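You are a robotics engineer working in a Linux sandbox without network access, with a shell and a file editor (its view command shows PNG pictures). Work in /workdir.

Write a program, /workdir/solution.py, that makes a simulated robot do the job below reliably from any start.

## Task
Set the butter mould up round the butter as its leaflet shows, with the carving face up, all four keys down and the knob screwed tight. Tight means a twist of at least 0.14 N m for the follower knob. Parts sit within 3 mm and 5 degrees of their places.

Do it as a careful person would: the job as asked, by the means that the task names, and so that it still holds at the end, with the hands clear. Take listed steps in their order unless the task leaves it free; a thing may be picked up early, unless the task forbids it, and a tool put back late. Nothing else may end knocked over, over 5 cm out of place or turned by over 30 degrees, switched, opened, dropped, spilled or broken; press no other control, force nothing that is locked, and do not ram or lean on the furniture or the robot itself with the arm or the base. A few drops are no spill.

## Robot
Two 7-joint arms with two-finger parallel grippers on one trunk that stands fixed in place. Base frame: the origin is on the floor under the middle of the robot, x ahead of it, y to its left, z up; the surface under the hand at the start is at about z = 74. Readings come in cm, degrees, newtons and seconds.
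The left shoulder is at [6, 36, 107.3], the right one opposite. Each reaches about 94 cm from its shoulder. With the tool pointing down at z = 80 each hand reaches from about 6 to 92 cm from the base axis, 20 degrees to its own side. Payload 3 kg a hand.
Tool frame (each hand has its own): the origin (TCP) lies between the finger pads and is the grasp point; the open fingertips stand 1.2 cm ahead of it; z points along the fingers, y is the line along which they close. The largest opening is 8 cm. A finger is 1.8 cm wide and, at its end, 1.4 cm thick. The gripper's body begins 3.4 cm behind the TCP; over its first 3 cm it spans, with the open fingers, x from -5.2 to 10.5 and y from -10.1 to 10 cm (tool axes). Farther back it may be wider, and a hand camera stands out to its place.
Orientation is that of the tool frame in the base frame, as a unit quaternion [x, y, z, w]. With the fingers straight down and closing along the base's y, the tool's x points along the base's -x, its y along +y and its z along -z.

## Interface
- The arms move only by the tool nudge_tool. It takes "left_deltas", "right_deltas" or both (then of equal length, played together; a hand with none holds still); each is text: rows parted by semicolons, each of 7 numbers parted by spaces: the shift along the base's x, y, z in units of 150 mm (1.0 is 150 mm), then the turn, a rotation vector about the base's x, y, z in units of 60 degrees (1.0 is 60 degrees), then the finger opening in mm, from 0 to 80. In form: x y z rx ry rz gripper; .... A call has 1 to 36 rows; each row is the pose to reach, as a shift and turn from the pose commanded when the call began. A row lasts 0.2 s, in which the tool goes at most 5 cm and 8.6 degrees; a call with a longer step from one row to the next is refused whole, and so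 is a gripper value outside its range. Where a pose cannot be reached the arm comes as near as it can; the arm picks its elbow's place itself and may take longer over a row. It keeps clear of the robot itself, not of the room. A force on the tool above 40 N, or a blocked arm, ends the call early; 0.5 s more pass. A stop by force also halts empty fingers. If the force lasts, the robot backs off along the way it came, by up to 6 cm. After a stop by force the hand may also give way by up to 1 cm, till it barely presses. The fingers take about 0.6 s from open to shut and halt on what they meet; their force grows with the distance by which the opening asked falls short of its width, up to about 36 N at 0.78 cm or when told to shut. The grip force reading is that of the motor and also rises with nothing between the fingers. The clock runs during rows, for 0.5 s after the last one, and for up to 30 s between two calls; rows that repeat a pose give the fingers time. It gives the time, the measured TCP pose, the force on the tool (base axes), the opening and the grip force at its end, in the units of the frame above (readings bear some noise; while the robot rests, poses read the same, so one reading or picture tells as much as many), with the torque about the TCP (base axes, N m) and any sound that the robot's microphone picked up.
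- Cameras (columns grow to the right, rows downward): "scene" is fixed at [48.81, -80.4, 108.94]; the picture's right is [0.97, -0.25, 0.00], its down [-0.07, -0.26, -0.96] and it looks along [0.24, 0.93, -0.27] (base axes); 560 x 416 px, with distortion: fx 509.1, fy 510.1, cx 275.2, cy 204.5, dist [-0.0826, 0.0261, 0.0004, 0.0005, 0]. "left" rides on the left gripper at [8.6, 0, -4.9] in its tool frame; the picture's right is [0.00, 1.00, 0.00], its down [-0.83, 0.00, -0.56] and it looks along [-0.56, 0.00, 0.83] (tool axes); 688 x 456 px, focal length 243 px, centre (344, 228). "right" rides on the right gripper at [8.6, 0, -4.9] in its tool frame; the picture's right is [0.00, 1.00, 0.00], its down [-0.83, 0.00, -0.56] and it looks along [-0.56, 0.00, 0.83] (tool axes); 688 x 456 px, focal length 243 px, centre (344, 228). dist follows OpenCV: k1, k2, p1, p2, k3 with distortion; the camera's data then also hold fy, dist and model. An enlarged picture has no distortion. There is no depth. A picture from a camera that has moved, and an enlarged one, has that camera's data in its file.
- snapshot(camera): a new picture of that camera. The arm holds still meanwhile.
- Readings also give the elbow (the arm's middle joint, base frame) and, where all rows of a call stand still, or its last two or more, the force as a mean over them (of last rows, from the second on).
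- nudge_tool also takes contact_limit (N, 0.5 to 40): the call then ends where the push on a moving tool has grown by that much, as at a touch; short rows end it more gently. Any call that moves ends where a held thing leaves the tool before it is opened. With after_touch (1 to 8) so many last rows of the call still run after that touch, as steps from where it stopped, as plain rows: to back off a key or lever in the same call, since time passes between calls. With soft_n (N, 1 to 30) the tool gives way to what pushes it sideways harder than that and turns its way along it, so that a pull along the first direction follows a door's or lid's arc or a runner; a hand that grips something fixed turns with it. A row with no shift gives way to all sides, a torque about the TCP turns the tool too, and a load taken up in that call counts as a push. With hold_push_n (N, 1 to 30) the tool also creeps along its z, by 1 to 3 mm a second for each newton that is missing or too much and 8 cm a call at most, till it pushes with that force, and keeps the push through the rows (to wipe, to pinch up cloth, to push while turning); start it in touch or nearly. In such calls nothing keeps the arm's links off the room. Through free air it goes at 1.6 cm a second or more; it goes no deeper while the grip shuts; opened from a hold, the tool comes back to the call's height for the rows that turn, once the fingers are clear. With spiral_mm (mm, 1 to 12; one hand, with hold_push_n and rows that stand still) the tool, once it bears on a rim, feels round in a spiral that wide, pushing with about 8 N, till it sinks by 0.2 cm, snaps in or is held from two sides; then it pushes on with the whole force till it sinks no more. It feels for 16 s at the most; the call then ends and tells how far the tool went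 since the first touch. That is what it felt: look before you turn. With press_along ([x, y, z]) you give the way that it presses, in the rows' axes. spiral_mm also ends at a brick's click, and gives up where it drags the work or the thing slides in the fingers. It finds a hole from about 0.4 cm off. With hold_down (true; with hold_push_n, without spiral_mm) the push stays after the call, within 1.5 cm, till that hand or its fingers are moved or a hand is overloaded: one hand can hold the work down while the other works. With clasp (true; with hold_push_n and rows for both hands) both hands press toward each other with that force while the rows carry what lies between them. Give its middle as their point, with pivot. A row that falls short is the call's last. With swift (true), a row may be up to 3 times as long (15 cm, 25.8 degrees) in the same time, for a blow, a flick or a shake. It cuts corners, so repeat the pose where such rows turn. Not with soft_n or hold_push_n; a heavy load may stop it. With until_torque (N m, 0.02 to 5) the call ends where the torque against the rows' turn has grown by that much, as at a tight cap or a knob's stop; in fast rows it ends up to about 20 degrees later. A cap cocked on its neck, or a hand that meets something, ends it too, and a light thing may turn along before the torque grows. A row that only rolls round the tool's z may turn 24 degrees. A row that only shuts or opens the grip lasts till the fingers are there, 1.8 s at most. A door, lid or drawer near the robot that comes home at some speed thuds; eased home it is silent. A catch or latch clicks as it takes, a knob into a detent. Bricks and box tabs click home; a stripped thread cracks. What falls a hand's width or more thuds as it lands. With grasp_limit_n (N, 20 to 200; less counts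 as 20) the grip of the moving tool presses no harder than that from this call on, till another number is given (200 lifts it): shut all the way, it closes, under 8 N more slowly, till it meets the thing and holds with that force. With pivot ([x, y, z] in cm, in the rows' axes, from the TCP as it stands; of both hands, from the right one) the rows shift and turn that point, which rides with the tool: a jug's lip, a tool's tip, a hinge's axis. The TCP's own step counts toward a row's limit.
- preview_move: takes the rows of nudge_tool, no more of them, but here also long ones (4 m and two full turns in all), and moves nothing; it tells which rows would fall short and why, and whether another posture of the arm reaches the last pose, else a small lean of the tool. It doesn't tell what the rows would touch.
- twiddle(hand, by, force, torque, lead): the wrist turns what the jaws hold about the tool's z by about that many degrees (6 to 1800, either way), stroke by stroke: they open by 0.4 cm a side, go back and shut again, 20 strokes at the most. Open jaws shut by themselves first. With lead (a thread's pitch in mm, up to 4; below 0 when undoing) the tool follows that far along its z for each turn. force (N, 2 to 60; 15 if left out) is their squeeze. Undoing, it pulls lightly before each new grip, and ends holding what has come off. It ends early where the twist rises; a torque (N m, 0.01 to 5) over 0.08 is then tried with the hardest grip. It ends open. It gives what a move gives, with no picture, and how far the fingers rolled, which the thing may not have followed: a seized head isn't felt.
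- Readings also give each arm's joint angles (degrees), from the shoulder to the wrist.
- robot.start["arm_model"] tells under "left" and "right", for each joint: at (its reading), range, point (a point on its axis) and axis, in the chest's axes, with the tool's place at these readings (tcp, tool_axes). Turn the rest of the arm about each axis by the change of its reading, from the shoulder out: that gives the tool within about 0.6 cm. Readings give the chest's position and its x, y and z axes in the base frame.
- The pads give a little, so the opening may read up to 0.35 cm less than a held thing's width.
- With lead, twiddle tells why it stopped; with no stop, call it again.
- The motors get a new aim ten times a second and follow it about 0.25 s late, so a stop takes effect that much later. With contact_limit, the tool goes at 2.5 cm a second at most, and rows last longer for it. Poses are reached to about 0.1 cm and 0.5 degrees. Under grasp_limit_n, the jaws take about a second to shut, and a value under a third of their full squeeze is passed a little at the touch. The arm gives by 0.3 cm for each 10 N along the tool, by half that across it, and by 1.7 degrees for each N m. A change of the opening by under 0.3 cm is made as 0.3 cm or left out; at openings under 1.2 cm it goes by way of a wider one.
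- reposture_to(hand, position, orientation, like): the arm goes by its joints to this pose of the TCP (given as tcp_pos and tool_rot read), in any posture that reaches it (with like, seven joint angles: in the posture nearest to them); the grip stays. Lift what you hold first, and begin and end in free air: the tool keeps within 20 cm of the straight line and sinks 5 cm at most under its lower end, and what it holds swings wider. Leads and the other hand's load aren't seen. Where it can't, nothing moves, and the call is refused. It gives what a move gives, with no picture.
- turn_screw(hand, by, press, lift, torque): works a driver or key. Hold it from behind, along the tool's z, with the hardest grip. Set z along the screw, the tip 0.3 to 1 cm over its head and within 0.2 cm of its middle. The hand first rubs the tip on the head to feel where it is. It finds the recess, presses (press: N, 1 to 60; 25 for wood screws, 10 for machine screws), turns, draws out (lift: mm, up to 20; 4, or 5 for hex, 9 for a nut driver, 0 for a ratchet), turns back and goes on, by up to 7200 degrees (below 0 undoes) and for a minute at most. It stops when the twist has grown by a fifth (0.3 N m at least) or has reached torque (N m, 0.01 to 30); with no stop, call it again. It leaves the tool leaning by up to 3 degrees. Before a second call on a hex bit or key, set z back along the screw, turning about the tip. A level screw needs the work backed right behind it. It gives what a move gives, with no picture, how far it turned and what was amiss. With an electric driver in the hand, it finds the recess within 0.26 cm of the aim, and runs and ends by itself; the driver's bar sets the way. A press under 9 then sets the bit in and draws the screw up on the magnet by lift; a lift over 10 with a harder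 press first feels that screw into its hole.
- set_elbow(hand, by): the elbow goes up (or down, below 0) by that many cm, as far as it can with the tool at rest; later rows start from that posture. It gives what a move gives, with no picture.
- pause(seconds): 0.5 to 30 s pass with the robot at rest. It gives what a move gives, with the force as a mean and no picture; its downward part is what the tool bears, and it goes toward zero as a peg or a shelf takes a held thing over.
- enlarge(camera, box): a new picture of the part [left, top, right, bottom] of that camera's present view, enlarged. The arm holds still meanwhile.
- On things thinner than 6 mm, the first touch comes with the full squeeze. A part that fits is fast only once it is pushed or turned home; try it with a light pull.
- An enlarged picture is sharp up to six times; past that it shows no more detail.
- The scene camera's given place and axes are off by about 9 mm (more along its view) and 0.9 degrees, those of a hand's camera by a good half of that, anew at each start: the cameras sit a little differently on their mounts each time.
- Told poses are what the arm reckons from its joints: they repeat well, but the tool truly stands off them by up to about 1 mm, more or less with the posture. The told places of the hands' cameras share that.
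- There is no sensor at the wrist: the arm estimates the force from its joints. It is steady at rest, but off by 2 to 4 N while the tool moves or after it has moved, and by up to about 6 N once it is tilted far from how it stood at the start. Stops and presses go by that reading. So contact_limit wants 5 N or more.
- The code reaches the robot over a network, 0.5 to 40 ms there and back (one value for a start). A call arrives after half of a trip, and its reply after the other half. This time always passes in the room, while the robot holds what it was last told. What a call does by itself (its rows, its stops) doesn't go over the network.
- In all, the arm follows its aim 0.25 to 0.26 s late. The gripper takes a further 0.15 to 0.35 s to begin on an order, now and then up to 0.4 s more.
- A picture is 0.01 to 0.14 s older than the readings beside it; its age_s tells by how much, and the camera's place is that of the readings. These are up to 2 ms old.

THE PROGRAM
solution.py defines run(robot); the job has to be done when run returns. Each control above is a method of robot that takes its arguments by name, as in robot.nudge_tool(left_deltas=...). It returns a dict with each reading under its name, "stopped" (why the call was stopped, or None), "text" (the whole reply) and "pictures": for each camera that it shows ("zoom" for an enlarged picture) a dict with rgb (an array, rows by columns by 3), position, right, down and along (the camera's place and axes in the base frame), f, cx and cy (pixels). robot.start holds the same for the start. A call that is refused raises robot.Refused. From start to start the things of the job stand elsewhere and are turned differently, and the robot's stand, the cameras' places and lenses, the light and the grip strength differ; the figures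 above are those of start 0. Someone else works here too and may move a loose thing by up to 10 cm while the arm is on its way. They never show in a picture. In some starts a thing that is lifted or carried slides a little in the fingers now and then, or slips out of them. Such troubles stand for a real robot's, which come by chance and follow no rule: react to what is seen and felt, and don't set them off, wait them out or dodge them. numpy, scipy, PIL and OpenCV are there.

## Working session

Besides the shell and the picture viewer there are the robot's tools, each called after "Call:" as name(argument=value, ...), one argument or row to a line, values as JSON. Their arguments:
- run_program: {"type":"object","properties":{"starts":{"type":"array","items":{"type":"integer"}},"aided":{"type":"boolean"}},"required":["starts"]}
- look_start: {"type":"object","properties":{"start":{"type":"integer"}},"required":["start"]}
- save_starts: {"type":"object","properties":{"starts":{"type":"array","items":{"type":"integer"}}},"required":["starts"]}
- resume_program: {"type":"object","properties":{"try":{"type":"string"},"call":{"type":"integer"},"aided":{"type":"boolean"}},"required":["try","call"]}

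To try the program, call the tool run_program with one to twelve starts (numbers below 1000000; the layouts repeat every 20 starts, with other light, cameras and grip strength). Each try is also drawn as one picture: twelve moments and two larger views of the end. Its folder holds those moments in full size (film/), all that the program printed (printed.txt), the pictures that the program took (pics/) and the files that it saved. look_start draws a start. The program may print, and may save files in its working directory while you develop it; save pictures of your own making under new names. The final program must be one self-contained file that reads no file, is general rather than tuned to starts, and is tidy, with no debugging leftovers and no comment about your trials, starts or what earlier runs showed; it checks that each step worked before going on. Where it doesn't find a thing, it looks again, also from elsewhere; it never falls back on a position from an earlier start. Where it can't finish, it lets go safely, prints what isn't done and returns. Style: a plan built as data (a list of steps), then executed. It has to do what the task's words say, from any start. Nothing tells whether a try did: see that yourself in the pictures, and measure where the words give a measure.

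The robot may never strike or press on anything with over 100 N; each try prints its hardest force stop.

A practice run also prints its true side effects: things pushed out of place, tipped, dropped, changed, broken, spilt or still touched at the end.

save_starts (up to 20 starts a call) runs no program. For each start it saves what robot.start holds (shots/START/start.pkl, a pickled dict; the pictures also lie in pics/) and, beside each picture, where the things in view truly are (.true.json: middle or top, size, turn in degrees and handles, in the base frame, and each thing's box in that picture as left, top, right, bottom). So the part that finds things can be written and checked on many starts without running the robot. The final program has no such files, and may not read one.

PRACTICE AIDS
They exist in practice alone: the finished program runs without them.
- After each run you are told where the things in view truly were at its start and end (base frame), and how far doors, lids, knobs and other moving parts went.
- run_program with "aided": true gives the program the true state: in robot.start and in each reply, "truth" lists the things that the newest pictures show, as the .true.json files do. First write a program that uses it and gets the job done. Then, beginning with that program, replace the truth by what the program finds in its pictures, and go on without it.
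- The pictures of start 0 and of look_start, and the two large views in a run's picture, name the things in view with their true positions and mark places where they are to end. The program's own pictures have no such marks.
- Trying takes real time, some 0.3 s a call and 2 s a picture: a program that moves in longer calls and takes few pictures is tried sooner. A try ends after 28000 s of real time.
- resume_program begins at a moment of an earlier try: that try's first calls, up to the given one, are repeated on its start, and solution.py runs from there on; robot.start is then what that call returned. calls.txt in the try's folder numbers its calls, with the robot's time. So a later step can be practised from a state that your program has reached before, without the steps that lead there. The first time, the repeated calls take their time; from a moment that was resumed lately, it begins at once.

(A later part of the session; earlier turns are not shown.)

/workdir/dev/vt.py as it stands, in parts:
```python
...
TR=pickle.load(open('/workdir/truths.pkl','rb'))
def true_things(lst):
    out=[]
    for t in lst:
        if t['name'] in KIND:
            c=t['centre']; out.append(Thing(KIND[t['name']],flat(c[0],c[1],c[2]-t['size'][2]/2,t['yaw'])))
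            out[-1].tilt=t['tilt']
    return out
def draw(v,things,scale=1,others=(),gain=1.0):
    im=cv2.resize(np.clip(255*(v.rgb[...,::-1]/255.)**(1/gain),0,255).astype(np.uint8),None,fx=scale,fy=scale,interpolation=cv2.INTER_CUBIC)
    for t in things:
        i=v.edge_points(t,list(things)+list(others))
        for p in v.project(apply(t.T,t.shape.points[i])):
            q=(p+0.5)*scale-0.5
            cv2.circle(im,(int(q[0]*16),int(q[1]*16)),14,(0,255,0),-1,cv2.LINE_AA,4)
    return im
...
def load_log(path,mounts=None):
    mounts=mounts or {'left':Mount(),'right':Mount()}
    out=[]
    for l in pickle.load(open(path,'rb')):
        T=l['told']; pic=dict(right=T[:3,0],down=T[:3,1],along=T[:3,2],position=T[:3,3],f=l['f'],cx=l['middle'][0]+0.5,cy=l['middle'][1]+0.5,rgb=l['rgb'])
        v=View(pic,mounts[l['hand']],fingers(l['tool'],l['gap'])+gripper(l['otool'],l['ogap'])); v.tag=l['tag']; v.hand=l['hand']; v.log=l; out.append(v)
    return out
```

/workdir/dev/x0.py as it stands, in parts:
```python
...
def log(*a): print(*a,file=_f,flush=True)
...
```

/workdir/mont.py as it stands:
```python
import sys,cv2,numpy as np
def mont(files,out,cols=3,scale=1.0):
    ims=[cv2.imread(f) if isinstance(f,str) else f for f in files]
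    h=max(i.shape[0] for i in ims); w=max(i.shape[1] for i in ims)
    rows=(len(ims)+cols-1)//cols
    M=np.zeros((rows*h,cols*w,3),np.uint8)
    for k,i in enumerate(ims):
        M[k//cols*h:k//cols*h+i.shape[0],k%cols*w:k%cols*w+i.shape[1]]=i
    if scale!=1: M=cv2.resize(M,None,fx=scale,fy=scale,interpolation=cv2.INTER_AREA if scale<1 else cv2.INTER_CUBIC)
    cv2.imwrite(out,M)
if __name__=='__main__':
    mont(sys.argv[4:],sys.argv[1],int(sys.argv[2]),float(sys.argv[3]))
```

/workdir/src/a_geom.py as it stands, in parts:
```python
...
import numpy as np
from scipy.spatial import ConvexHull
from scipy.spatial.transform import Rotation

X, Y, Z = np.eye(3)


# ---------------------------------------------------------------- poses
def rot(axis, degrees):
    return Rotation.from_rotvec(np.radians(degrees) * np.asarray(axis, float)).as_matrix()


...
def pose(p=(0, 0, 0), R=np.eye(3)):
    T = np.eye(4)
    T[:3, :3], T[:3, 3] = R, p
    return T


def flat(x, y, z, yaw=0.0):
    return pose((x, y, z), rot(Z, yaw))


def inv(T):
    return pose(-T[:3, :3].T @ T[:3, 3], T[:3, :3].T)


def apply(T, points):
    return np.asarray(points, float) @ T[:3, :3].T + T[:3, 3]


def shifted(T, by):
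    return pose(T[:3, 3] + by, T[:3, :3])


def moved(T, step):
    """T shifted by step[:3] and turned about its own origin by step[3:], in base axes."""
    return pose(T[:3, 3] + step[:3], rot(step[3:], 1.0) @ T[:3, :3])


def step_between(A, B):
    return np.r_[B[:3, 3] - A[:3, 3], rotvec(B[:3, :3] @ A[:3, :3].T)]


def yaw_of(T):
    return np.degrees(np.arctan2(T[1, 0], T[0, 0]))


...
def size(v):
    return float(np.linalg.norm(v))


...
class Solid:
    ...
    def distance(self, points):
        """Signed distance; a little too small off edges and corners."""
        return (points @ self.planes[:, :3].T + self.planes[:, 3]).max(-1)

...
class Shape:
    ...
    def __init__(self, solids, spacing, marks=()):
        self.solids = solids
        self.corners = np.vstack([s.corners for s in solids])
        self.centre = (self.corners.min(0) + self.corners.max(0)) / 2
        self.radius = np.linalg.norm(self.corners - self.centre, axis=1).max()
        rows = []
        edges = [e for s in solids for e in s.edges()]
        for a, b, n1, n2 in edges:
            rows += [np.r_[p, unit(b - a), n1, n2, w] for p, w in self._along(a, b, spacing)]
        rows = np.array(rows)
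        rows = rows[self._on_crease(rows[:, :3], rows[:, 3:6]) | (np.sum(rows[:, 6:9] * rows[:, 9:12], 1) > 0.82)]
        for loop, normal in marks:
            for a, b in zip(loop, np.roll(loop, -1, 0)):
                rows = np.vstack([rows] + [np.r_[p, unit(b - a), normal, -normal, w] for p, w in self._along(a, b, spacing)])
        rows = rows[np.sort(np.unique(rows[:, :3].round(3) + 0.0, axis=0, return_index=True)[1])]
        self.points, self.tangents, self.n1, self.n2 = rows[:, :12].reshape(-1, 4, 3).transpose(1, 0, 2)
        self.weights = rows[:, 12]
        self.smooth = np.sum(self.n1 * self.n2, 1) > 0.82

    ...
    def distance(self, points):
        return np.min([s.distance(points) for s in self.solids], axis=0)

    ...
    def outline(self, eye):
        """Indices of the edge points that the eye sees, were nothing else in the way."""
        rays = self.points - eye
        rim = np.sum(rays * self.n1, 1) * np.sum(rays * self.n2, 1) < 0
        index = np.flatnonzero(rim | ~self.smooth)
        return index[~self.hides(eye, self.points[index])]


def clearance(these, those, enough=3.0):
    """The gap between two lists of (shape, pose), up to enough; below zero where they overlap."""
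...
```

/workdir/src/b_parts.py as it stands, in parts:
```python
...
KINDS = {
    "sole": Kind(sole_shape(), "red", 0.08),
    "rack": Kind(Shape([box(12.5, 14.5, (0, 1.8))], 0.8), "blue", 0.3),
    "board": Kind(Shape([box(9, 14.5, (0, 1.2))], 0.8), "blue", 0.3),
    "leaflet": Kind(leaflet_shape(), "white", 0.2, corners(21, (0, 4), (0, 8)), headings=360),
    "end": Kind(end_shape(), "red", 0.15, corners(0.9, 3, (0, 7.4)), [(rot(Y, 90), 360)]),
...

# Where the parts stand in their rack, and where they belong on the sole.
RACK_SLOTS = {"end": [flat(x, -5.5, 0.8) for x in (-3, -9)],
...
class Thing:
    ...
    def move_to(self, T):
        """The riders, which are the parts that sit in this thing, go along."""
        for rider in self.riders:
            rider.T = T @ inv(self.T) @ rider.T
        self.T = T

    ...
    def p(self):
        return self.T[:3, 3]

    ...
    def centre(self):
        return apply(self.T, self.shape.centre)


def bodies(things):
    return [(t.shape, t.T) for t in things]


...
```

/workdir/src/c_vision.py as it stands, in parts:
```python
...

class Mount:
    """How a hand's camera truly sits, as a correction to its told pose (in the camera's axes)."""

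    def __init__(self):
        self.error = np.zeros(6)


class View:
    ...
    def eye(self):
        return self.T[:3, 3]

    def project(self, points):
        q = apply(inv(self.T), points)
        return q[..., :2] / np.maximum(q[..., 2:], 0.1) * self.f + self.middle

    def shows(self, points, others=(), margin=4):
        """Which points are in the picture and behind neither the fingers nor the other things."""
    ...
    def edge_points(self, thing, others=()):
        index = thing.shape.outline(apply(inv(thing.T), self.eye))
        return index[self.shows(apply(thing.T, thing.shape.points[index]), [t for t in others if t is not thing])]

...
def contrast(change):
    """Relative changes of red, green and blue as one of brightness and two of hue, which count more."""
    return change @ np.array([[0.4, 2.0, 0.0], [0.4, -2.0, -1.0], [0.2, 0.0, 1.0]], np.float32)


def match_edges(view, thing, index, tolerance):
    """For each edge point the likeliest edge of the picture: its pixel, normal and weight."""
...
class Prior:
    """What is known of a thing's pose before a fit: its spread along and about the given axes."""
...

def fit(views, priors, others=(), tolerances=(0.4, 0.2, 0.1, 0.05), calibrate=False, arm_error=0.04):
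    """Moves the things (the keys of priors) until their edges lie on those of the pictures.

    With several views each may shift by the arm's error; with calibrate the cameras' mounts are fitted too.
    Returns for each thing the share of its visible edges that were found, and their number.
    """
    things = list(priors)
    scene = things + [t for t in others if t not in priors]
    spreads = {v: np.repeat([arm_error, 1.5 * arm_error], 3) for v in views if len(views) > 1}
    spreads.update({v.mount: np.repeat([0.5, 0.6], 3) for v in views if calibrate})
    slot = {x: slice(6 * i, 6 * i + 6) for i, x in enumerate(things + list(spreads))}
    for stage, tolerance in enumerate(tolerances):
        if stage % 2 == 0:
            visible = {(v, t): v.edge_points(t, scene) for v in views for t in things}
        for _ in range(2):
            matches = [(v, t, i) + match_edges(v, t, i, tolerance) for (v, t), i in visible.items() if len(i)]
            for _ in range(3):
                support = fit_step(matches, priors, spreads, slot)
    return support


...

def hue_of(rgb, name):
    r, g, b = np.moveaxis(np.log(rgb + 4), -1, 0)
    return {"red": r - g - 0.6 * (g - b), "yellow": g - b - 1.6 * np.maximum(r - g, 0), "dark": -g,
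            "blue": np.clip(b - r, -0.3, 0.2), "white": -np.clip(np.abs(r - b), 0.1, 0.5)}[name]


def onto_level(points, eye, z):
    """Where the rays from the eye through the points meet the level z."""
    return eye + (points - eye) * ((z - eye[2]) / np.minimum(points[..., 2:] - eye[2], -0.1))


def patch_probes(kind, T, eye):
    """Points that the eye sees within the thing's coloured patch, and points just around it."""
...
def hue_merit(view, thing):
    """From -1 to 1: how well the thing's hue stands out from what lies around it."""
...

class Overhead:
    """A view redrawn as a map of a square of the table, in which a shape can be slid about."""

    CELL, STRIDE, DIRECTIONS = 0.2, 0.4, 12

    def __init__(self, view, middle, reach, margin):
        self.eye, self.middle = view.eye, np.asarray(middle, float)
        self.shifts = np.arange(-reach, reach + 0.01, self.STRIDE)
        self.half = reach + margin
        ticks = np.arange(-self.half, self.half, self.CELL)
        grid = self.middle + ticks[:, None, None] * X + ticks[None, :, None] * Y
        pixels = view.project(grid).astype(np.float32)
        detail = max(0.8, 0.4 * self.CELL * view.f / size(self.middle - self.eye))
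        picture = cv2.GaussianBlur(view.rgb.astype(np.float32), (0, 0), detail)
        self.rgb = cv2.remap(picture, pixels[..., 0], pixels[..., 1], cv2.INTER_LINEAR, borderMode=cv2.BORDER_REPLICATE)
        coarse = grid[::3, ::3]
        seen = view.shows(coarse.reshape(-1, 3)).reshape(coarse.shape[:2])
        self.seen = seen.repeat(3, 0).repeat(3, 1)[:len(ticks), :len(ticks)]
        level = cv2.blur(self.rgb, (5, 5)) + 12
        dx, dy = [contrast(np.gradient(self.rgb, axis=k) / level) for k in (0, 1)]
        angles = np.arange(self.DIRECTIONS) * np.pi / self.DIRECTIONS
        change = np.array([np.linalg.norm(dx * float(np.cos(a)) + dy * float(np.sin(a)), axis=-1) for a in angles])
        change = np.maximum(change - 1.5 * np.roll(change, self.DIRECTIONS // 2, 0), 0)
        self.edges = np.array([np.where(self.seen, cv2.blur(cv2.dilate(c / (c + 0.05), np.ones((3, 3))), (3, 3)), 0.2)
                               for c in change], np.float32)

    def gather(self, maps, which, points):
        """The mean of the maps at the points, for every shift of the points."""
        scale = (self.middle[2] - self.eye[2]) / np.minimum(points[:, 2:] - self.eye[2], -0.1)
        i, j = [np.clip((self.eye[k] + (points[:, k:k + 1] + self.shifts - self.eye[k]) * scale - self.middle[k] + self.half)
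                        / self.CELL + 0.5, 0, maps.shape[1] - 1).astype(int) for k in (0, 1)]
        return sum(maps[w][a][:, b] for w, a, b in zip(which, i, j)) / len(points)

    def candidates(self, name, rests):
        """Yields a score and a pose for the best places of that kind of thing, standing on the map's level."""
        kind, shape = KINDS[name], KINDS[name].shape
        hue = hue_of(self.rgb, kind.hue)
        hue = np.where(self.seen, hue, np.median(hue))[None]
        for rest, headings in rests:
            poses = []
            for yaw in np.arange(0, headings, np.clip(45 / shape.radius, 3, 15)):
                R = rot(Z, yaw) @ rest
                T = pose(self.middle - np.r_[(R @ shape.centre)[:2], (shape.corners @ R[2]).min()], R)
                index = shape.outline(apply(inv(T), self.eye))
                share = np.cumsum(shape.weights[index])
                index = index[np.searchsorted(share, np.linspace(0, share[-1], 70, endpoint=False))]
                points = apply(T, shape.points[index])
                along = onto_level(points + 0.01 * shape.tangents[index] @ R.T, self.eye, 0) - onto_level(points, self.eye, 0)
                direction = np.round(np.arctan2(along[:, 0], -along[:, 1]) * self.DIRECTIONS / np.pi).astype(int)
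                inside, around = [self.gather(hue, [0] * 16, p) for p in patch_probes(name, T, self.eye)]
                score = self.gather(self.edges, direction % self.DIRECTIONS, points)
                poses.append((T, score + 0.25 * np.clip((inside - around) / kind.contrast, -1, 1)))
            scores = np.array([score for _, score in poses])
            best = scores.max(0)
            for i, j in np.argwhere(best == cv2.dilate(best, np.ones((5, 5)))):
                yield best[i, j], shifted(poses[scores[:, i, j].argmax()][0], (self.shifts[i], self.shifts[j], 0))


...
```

View /workdir/v/o.png

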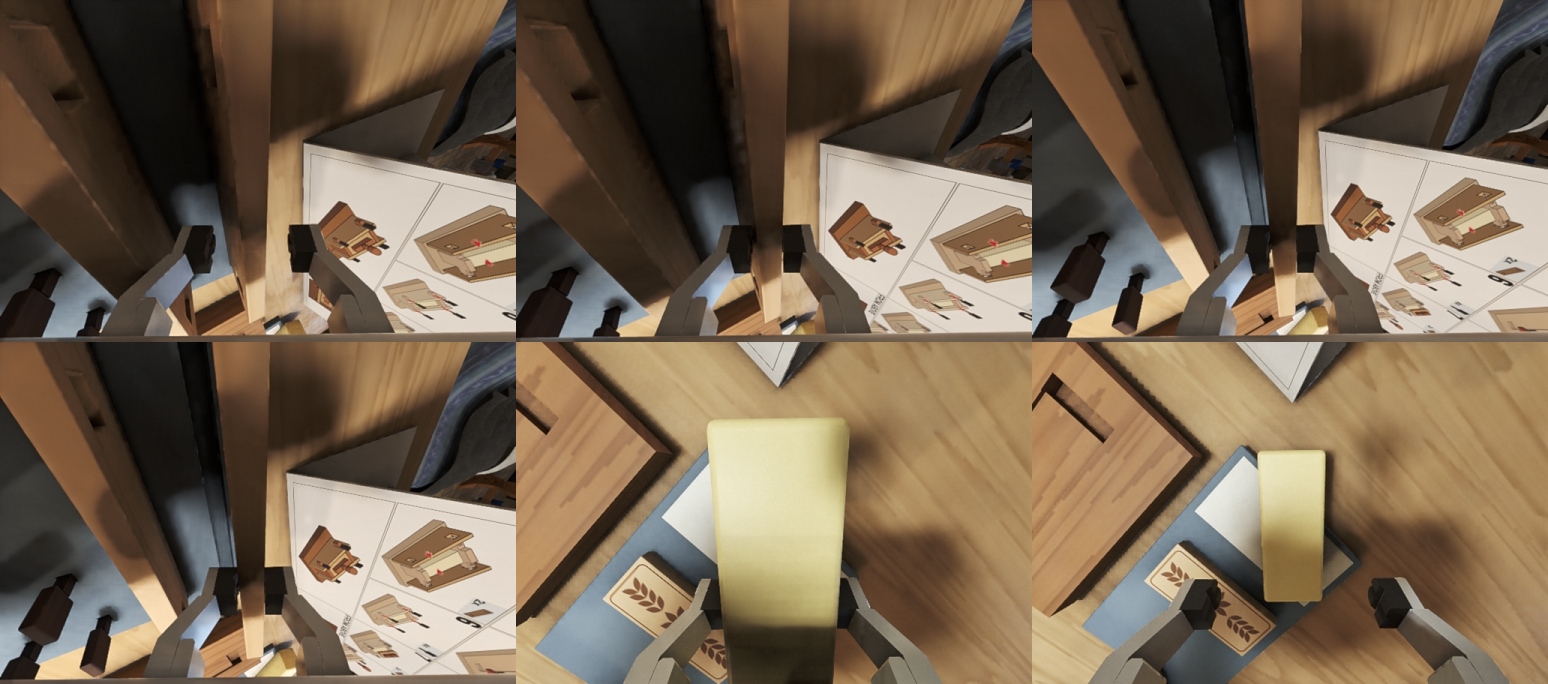

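```bash
cd /workdir
python3 - <<'E'
s=open('/workdir/src/c_vision.py').read()
a=s.index('def fit(views'); b=s.index('def hue_of')
s=s[:a]+'''def fit(views, priors, others=(), tolerances=FINE, calibrate=False):
    """Moves the things (the keys of priors, with their riders) until their edges lie on those of the pictures.

    With several views each may shift by the arm's error; with calibrate the cameras' mounts are fitted too.
    Returns for each thing and rider how many of its visible edge points were found, and their number.
    """
    carriers = {t: carrier for carrier in priors for t in [carrier] + carrier.riders}
    scene = list(carriers) + [t for t in others if t not in carriers]
    spreads = {v: np.repeat([0.04, 0.06], 3) for v in views if len(views) > 1}
    spreads.update({v.mount: np.repeat([0.5, 0.6], 3) for v in views if calibrate})
    slot = {x: slice(6 * i, 6 * i + 6) for i, x in enumerate(list(priors) + list(spreads))}
    for stage, tolerance in enumerate(tolerances):
        if stage % 2 == 0:
            visible = {(v, t): v.edge_points(t, scene) for v in views for t in carriers}
        for _ in range(2):
            matches = [(v, t, i) + match_edges(v, t, i, tolerance) for (v, t), i in visible.items() if len(i)]
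            for _ in range(3):
                support = fit_step(matches, carriers, priors, spreads, slot)
    return support


def fit_step(matches, carriers, priors, spreads, slot):
    H, g = np.zeros((6 * len(slot),) * 2), np.zeros(6 * len(slot))
    support = {t: np.zeros(2) for t in carriers}
    for view, thing, index, pixels, normals, weight, sigma in matches:
        T = view.T
        points = apply(thing.T, thing.shape.points[index])
        q = apply(inv(T), points)
        miss = np.sum((pixels - view.project(points)) * normals, 1)
        pull = np.c_[normals, -np.sum(normals * q[:, :2], 1) / q[:, 2]] * view.f / q[:, 2:]
        push = pull @ T[:3, :3].T
        J = np.zeros((len(index), len(g)))
        J[:, slot[carriers[thing]]] = np.c_[push, np.radians(np.cross(points - carriers[thing].p, push))]
        for x in (view, view.mount):
            if x in slot:
                J[:, slot[x]] = -np.c_[pull, np.radians(np.cross(q, pull))]
        w = weight / (1 + (miss / (0.6 * sigma)) ** 2) ** 2 / np.maximum(sigma, 1.5) ** 2
        H += J.T @ (J * w[:, None])
        g += J.T @ (w * miss)
        support[thing] += np.sum(weight * (np.abs(miss) < 0.9 * sigma)), thing.shape.weights[index].sum()
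    for thing, prior in priors.items():
        H[slot[thing], slot[thing]] += prior.information
        g[slot[thing]] += prior.information @ step_between(thing.T, prior.T)
    for x, spread in spreads.items():
        H[slot[x], slot[x]] += np.diag(spread ** -2.0)
        g[slot[x]] -= x.error / spread ** 2
    step = np.linalg.solve(H, g)
    for thing in priors:
        thing.move_to(moved(thing.T, step[slot[thing]]))
    for x in spreads:
        x.error = x.error + step[slot[x]]
    return support


def share_found(*supports):
    """The share of the visible edges that were found; too few of them count against it."""
    hits, count = np.sum(supports, axis=0)
    return hits / max(count, 20.0)


'''+s[b:]
s=s.replace('''class Mount:''','''COARSE, FINE = (0.8, 0.5, 0.25, 0.1, 0.05), (0.3, 0.15, 0.08, 0.05)


class Mount:''')
s=s.replace('''def fit(views''','''def on_table(thing, spread):
    """The prior of a thing that lies flat on the table."""
    return Prior(flat(*thing.p[:2], TABLE, yaw_of(thing.T)), (spread, spread, 0.08), (0.15, 0.15, 8 * spread))


def fit(views''')
a=s.index('class Overhead')
s=s[:a]+'''class Overhead:
    """A view redrawn as a map of a part of the table, in which a shape can be slid about."""

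    CELL, STRIDE, MARGIN, DIRECTIONS = 0.2, 0.4, 16.0, 12

    def __init__(self, view, middle, reach, known):
        self.view, self.eye, self.middle = view, view.eye, np.r_[middle[:2], TABLE]
        self.shifts = [np.arange(-r, r + 0.01, self.STRIDE) for r in reach]
        self.half = np.add(reach, self.MARGIN)
        xs, ys = [np.arange(-half, half, self.CELL) for half in self.half]
        grid = self.middle + xs[:, None, None] * X + ys[None, :, None] * Y
        pixels = view.project(grid).astype(np.float32)
        detail = max(0.8, 0.4 * self.CELL * view.f / size(self.middle - self.eye))
        picture = cv2.GaussianBlur(view.rgb.astype(np.float32), (0, 0), detail)
        self.rgb = cv2.remap(picture, pixels[..., 0], pixels[..., 1], cv2.INTER_LINEAR, borderMode=cv2.BORDER_REPLICATE)
        coarse = grid[::3, ::3]
        seen = view.shows(coarse.reshape(-1, 3)).reshape(coarse.shape[:2])
        self.seen = seen.repeat(3, 0).repeat(3, 1)[:len(xs), :len(ys)]
        level = cv2.blur(self.rgb, (5, 5)) + 12
        dx, dy = [contrast(np.gradient(self.rgb, axis=k) / level) for k in (0, 1)]
        angles = np.arange(self.DIRECTIONS) * np.pi / self.DIRECTIONS
        change = np.array([np.linalg.norm(dx * float(np.cos(a)) + dy * float(np.sin(a)), axis=-1) for a in angles])
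        change = np.maximum(change - 1.5 * np.roll(change, self.DIRECTIONS // 2, 0), 0)
        edges = np.array([cv2.blur(cv2.dilate(c / (c + 0.05), np.ones((3, 3))), (3, 3)) for c in change])
        self.edges = np.where(self.seen & ~self.explained(known), edges, 0.2).astype(np.float32)

    def cells(self, points, k, shifts):
        """The map's rows (k = 0) or columns in which the points show, for each of their shifts along that axis."""
        scale = (TABLE - self.eye[2]) / np.minimum(points[:, 2:] - self.eye[2], -0.1)
        at = self.eye[k] + (points[:, k:k + 1] + shifts - self.eye[k]) * scale - self.middle[k] + self.half[k]
        return np.clip(at / self.CELL + 0.5, 0, self.seen.shape[k] - 1).astype(int)

    def directions(self, points, tangents):
        along = onto_level(points + 0.01 * tangents, self.eye, 0) - onto_level(points, self.eye, 0)
        return np.round(np.arctan2(along[:, 0], -along[:, 1]) * self.DIRECTIONS / np.pi).astype(int) % self.DIRECTIONS

    def explained(self, known):
        """For each direction, the cells that hold an edge of a known thing."""
        taken = np.zeros((self.DIRECTIONS,) + self.seen.shape, bool)
        for thing in known:
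            index = self.view.edge_points(thing, known)
            points = apply(thing.T, thing.shape.points[index])
            direction = self.directions(points, thing.shape.tangents[index] @ thing.T[:3, :3].T)
            taken[direction, self.cells(points, 0, 0)[:, 0], self.cells(points, 1, 0)[:, 0]] = True
        return maximum_filter(taken, (3, 5, 5), mode=("wrap", "nearest", "nearest"))

    def gather(self, maps, which, points):
        """The mean of the maps at the points, for every shift of the points."""
        rows, columns = [self.cells(points, k, self.shifts[k]) for k in (0, 1)]
        return sum(maps[w][a][:, b] for w, a, b in zip(which, rows, columns)) / len(points)

    def candidates(self, name, rests):
        """Yields a score and a pose for the best places of that kind of thing, lying on the table."""
        kind, shape = KINDS[name], KINDS[name].shape
        hue = hue_of(self.rgb, kind.hue)
        hue = np.where(self.seen, hue, np.median(hue))[None]
        for rest, headings in rests:
            poses, best, which = [], -np.inf, 0
            for yaw in np.arange(0, headings, np.clip(45 / shape.radius, 3, 15)):
                R = rot(Z, yaw) @ rest
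                T = pose(self.middle - np.r_[(R @ shape.centre)[:2], (shape.corners @ R[2]).min()], R)
                index = shape.outline(apply(inv(T), self.eye))
                share = np.cumsum(shape.weights[index] * (apply(T, shape.points[index])[:, 2] < TABLE + 10))
                index = index[np.searchsorted(share, np.linspace(0, share[-1], 70, endpoint=False), "right")]
                points = apply(T, shape.points[index])
                inside, around = [self.gather(hue, [0] * 16, p) for p in patch_probes(name, T, self.eye)]
                score = self.gather(self.edges, self.directions(points, shape.tangents[index] @ R.T), points)
                score += 0.25 * np.clip((inside - around) / kind.contrast, -1, 1)
                best, which = np.maximum(score, best), np.where(score > best, len(poses), which)
                poses.append(T)
            for i, j in np.argwhere(best == maximum_filter(best, 5)):
                yield best[i, j], shifted(poses[which[i, j]], (self.shifts[0][i], self.shifts[1][j], 0))


def raised_onto(thing, eye, others):
    """The pose of a thing on the table, moved toward the eye until it lies on whatever stands there."""
    shifts = np.arange(10, -0.1, -0.2)[:, None] * (eye - thing.centre) / (eye[2] - thing.centre[2])
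    feet = np.r_[thing.centre[:2], TABLE - 0.01] + shifts
    inside = np.any([feet[:, 2] < TABLE] + [t.shape.distance(apply(inv(t.T), feet)) < 0 for t in others], axis=0)
    return shifted(thing.T, shifts[inside.argmax()])


def settle(views, thing, others):
    """Fits a roughly placed thing; returns how sure it is that it lies there (about 0 to 1)."""
    prior = on_table(thing, 1.5) if thing.kind in FITTINGS else Prior(thing.T, (1.5, 1.5, 0.8), (8, 8, 15))
    share = share_found(*fit(views, {thing: prior}, others, COARSE).values())
    hue = np.mean([hue_merit(v, thing) for v in views]) if np.isfinite(KINDS[thing.kind].contrast) else 0.7
    overlap = -clearance(bodies([thing]), bodies([t for t in others if t is not thing and t not in thing.riders]), 0.0)
    sunk = TABLE - apply(thing.T, thing.shape.corners)[:, 2].min()
    return 0.75 * share + 0.25 * hue - np.clip(0.4 * (max(overlap, sunk) - 0.5), 0, 0.3)


def search(view, name, middle, reach, others, rests=None, tries=8):
    """The likeliest things of that kind within reach (along x and y) of the middle, each with how sure it is."""
    found = Overhead(view, middle, reach, others).candidates(name, rests or KINDS[name].rests)
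    results, twins = [], [t for t in others if t.kind == name]
    for _, T in sorted(found, key=lambda candidate: -candidate[0])[:tries]:
        thing = Thing(name, T)
        if name not in FITTINGS:
            thing.T = raised_onto(thing, view.eye, others)
        sureness = settle([view], thing, others)
        if all(size(thing.centre - t.centre) > 1 for t in twins):
            results.append((sureness, thing))
    return sorted(results, key=lambda result: -result[0])
'''
open('/workdir/src/c_vision.py','w').write(s)
s=open('/workdir/src/a_geom.py').read()
s=s.replace("from scipy.spatial import ConvexHull","from scipy.ndimage import maximum_filter\nfrom scipy.spatial import ConvexHull").replace("X, Y, Z = np.eye(3)\n","X, Y, Z = np.eye(3)\nTABLE = 74.0\n")
open('/workdir/src/a_geom.py','w').write(s)
s=open('/workdir/src/b_parts.py').read()
s=s.replace("# Where the parts stand",'FITTINGS = ("sole", "rack", "board", "leaflet")\n\n# Where the parts stand')
open('/workdir/src/b_parts.py','w').write(s)
E
cat > dev/t2.py <<'E'
exec(open('/workdir/dev/vt.py').read())
V=load_log('runs/008_start11/log.pkl'); tt=true_things(TR[11])
ims=[]
for v in V[:2]:
    th=[]
    for name in('sole','rack','board','leaflet','plate','butter','follower','knob'):
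        t0=time.time(); r=search(v,name,np.array([68,14 if v.hand=='left' else -14]),(30,36),th)
        tr=[x for x in tt if x.kind==name]
        print(v.hand,name,'%.1fs'%(time.time()-t0),[('%.2f'%s,tuple(t.centre[:2].round().astype(int).tolist())) for s,t in r[:4]],tr[0].centre if tr else '')
        if r[0][0]>0.55: th.append(r[0][1])
    ims.append(draw(v,th))
mont(ims,'v/o.png',2,1)
E
export OMP_NUM_THREADS=1 OPENBLAS_NUM_THREADS=1; python3 dev/t2.py
```

```text
left sole 1.4s [('0.83', (75, -17)), ('0.57', (75, -15)), ('0.57', (75, -22)), ('0.57', (72, -16))] [ 75.  -15.6  75.4]
left rack 1.5s [('0.83', (77, 15)), ('0.66', (72, 16)), ('0.65', (74, 16)), ('0.63', (68, 16))] [77.1 15.8 74.9]
left board 1.1s [('0.80', (77, 14)), ('0.46', (76, 9)), ('0.38', (74, 12)), ('0.28', (71, 17))] Traceback (most recent call last):
  File "/workdir/dev/t2.py", line 7, in <module>
    t0=time.time(); r=search(v,name,np.array([68,14 if v.hand=='left' else -14]),(30,36),th)
                      ~~~~~~^^^^^^^^^^^^^^^^^^^^^^^^^^^^^^^^^^^^^^^^^^^^^^^^^^^^^^^^^^^^^^^^
  File "/workdir/src/c_vision.py", line 298, in search
    for _, T in sorted(found, key=lambda candidate: -candidate[0])[:tries]:
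                ~~~~~~^^^^^^^^^^^^^^^^^^^^^^^^^^^^^^^^^^^^^^^^^^^^
  File "/workdir/src/c_vision.py", line 265, in candidates
    index = index[np.searchsorted(share, np.linspace(0, share[-1], 70, endpoint=False), "right")]
            ~~~~~^^^^^^^^^^^^^^^^^^^^^^^^^^^^^^^^^^^^^^^^^^^^^^^^^^^^^^^^^^^^^^^^^^^^^^^^^^^^^^^^
IndexError: index 130 is out of bounds for axis 0 with size 130
```

```bash
cd /workdir && python3 - <<'E'
s=open('/workdir/src/c_vision.py').read()
s=s.replace("np.cumsum(shape.weights[index] * (apply(T, shape.points[index])[:, 2] < TABLE + 10))","np.cumsum(shape.weights[index] * np.where(apply(T, shape.points[index])[:, 2] < TABLE + 10, 1, 0.01))")
s=s.replace('''np.linspace(0, share[-1], 70, endpoint=False), "right")''','''np.linspace(0, share[-1], 70, endpoint=False))''')
s=s.replace('''    overlap = -clearance(bodies([thing]), bodies([t for t in others if t is not thing and t not in thing.riders]), 0.0)
    sunk = TABLE - apply(thing.T, thing.shape.corners)[:, 2].min()
    return 0.75 * share + 0.25 * hue - np.clip(0.4 * (max(overlap, sunk) - 0.5), 0, 0.3)
''','''    inner = apply(thing.T, thing.shape.inner)
    clash = np.any([inner[:, 2] < TABLE] + [t.shape.distance(apply(inv(t.T), inner)) < 0 for t in others if t is not thing], axis=0)
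    return 0.75 * share + 0.25 * hue - 0.5 * max(0.0, clash.mean() - 0.3)
''')
open('/workdir/src/c_vision.py','w').write(s)
s=open('/workdir/src/a_geom.py').read()
s=s.replace('''        rows = []
        edges =''','''        self.inner = np.vstack([(s.corners + s.centre) / 2 for s in solids])
        rows = []
        edges =''')
open('/workdir/src/a_geom.py','w').write(s)
E
export OMP_NUM_THREADS=1 OPENBLAS_NUM_THREADS=1; python3 dev/t2.py
```

```text
left sole 1.4s [('0.83', (75, -17)), ('0.57', (75, -15)), ('0.57', (75, -22)), ('0.57', (72, -16))] [ 75.  -15.6  75.4]
left rack 1.5s [('0.83', (77, 15)), ('0.66', (72, 16)), ('0.65', (74, 16)), ('0.63', (68, 16))] [77.1 15.8 74.9]
left board 1.1s [('0.48', (77, 14)), ('0.23', (70, 15)), ('0.09', (74, 12)), ('0.03', (69, 11))] 
left leaflet 1.6s [('0.44', (69, -22)), ('0.37', (80, 49)), ('0.37', (62, 49)), ('0.33', (72, 49))] 
left plate 1.0s [('0.56', (74, 46)), ('0.55', (72, 47)), ('0.54', (74, 47)), ('0.53', (73, 43))] [ 76.   -36.    75.77]
left butter 0.9s [('0.52', (86, 18)), ('0.46', (85, 14)), ('0.42', (85, 12)), ('0.37', (76, 22))] [ 88.5 -35.9  77.4]
left follower 1.4s [('0.62', (70, 25)), ('0.58', (70, 25)), ('0.55', (70, 19)), ('0.54', (74, 25))] [ 57.6 -41.   76.4]
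left knob 1.0s [('0.83', (58, 10)), ('0.83', (78, 24)), ('0.71', (68, 26)), ('0.71', (78, 18))] [58.4 10.4 75.7]
right sole 1.3s [('0.81', (76, -15)), ('0.66', (76, -17)), ('0.59', (79, -15)), ('0.53', (71, -15))] [ 75.  -15.6  75.4]
right rack 1.1s [('0.80', (77, 17)), ('0.79', (74, 17)), ('0.75', (72, 17)), ('0.68', (71, 19))] [77.1 15.8 74.9]
right board 1.1s [('0.76', (77, -36)), ('0.65', (69, -36)), ('0.63', (73, -36)), ('0.61', (71, -36))] 
right leaflet 1.6s [('0.37', (81, 8)), ('0.32', (98, -21)), ('0.25', (90, 11)), ('0.20', (70, -38))] 
right plate 1.2s [('0.87', (77, -36)), ('0.65', (58, -41)), ('0.62', (77, -32)), ('0.59', (87, 8))] [ 76.   -36.    75.77]
right butter 0.9s [('0.89', (90, -36)), ('0.53', (86, 14)), ('0.53', (85, 12)), ('0.53', (59, -40))] [ 88.5 -35.9  77.4]
right follower 1.0s [('0.89', (58, -41)), ('0.61', (91, 19)), ('0.59', (90, 17)), ('0.48', (89, 10))] [ 57.6 -41.   76.4]
right knob 1.3s [('0.87', (59, 11)), ('0.72', (60, 9)), ('0.60', (60, -38)), ('0.58', (59, 10))] [58.4 10.4 75.7]
```

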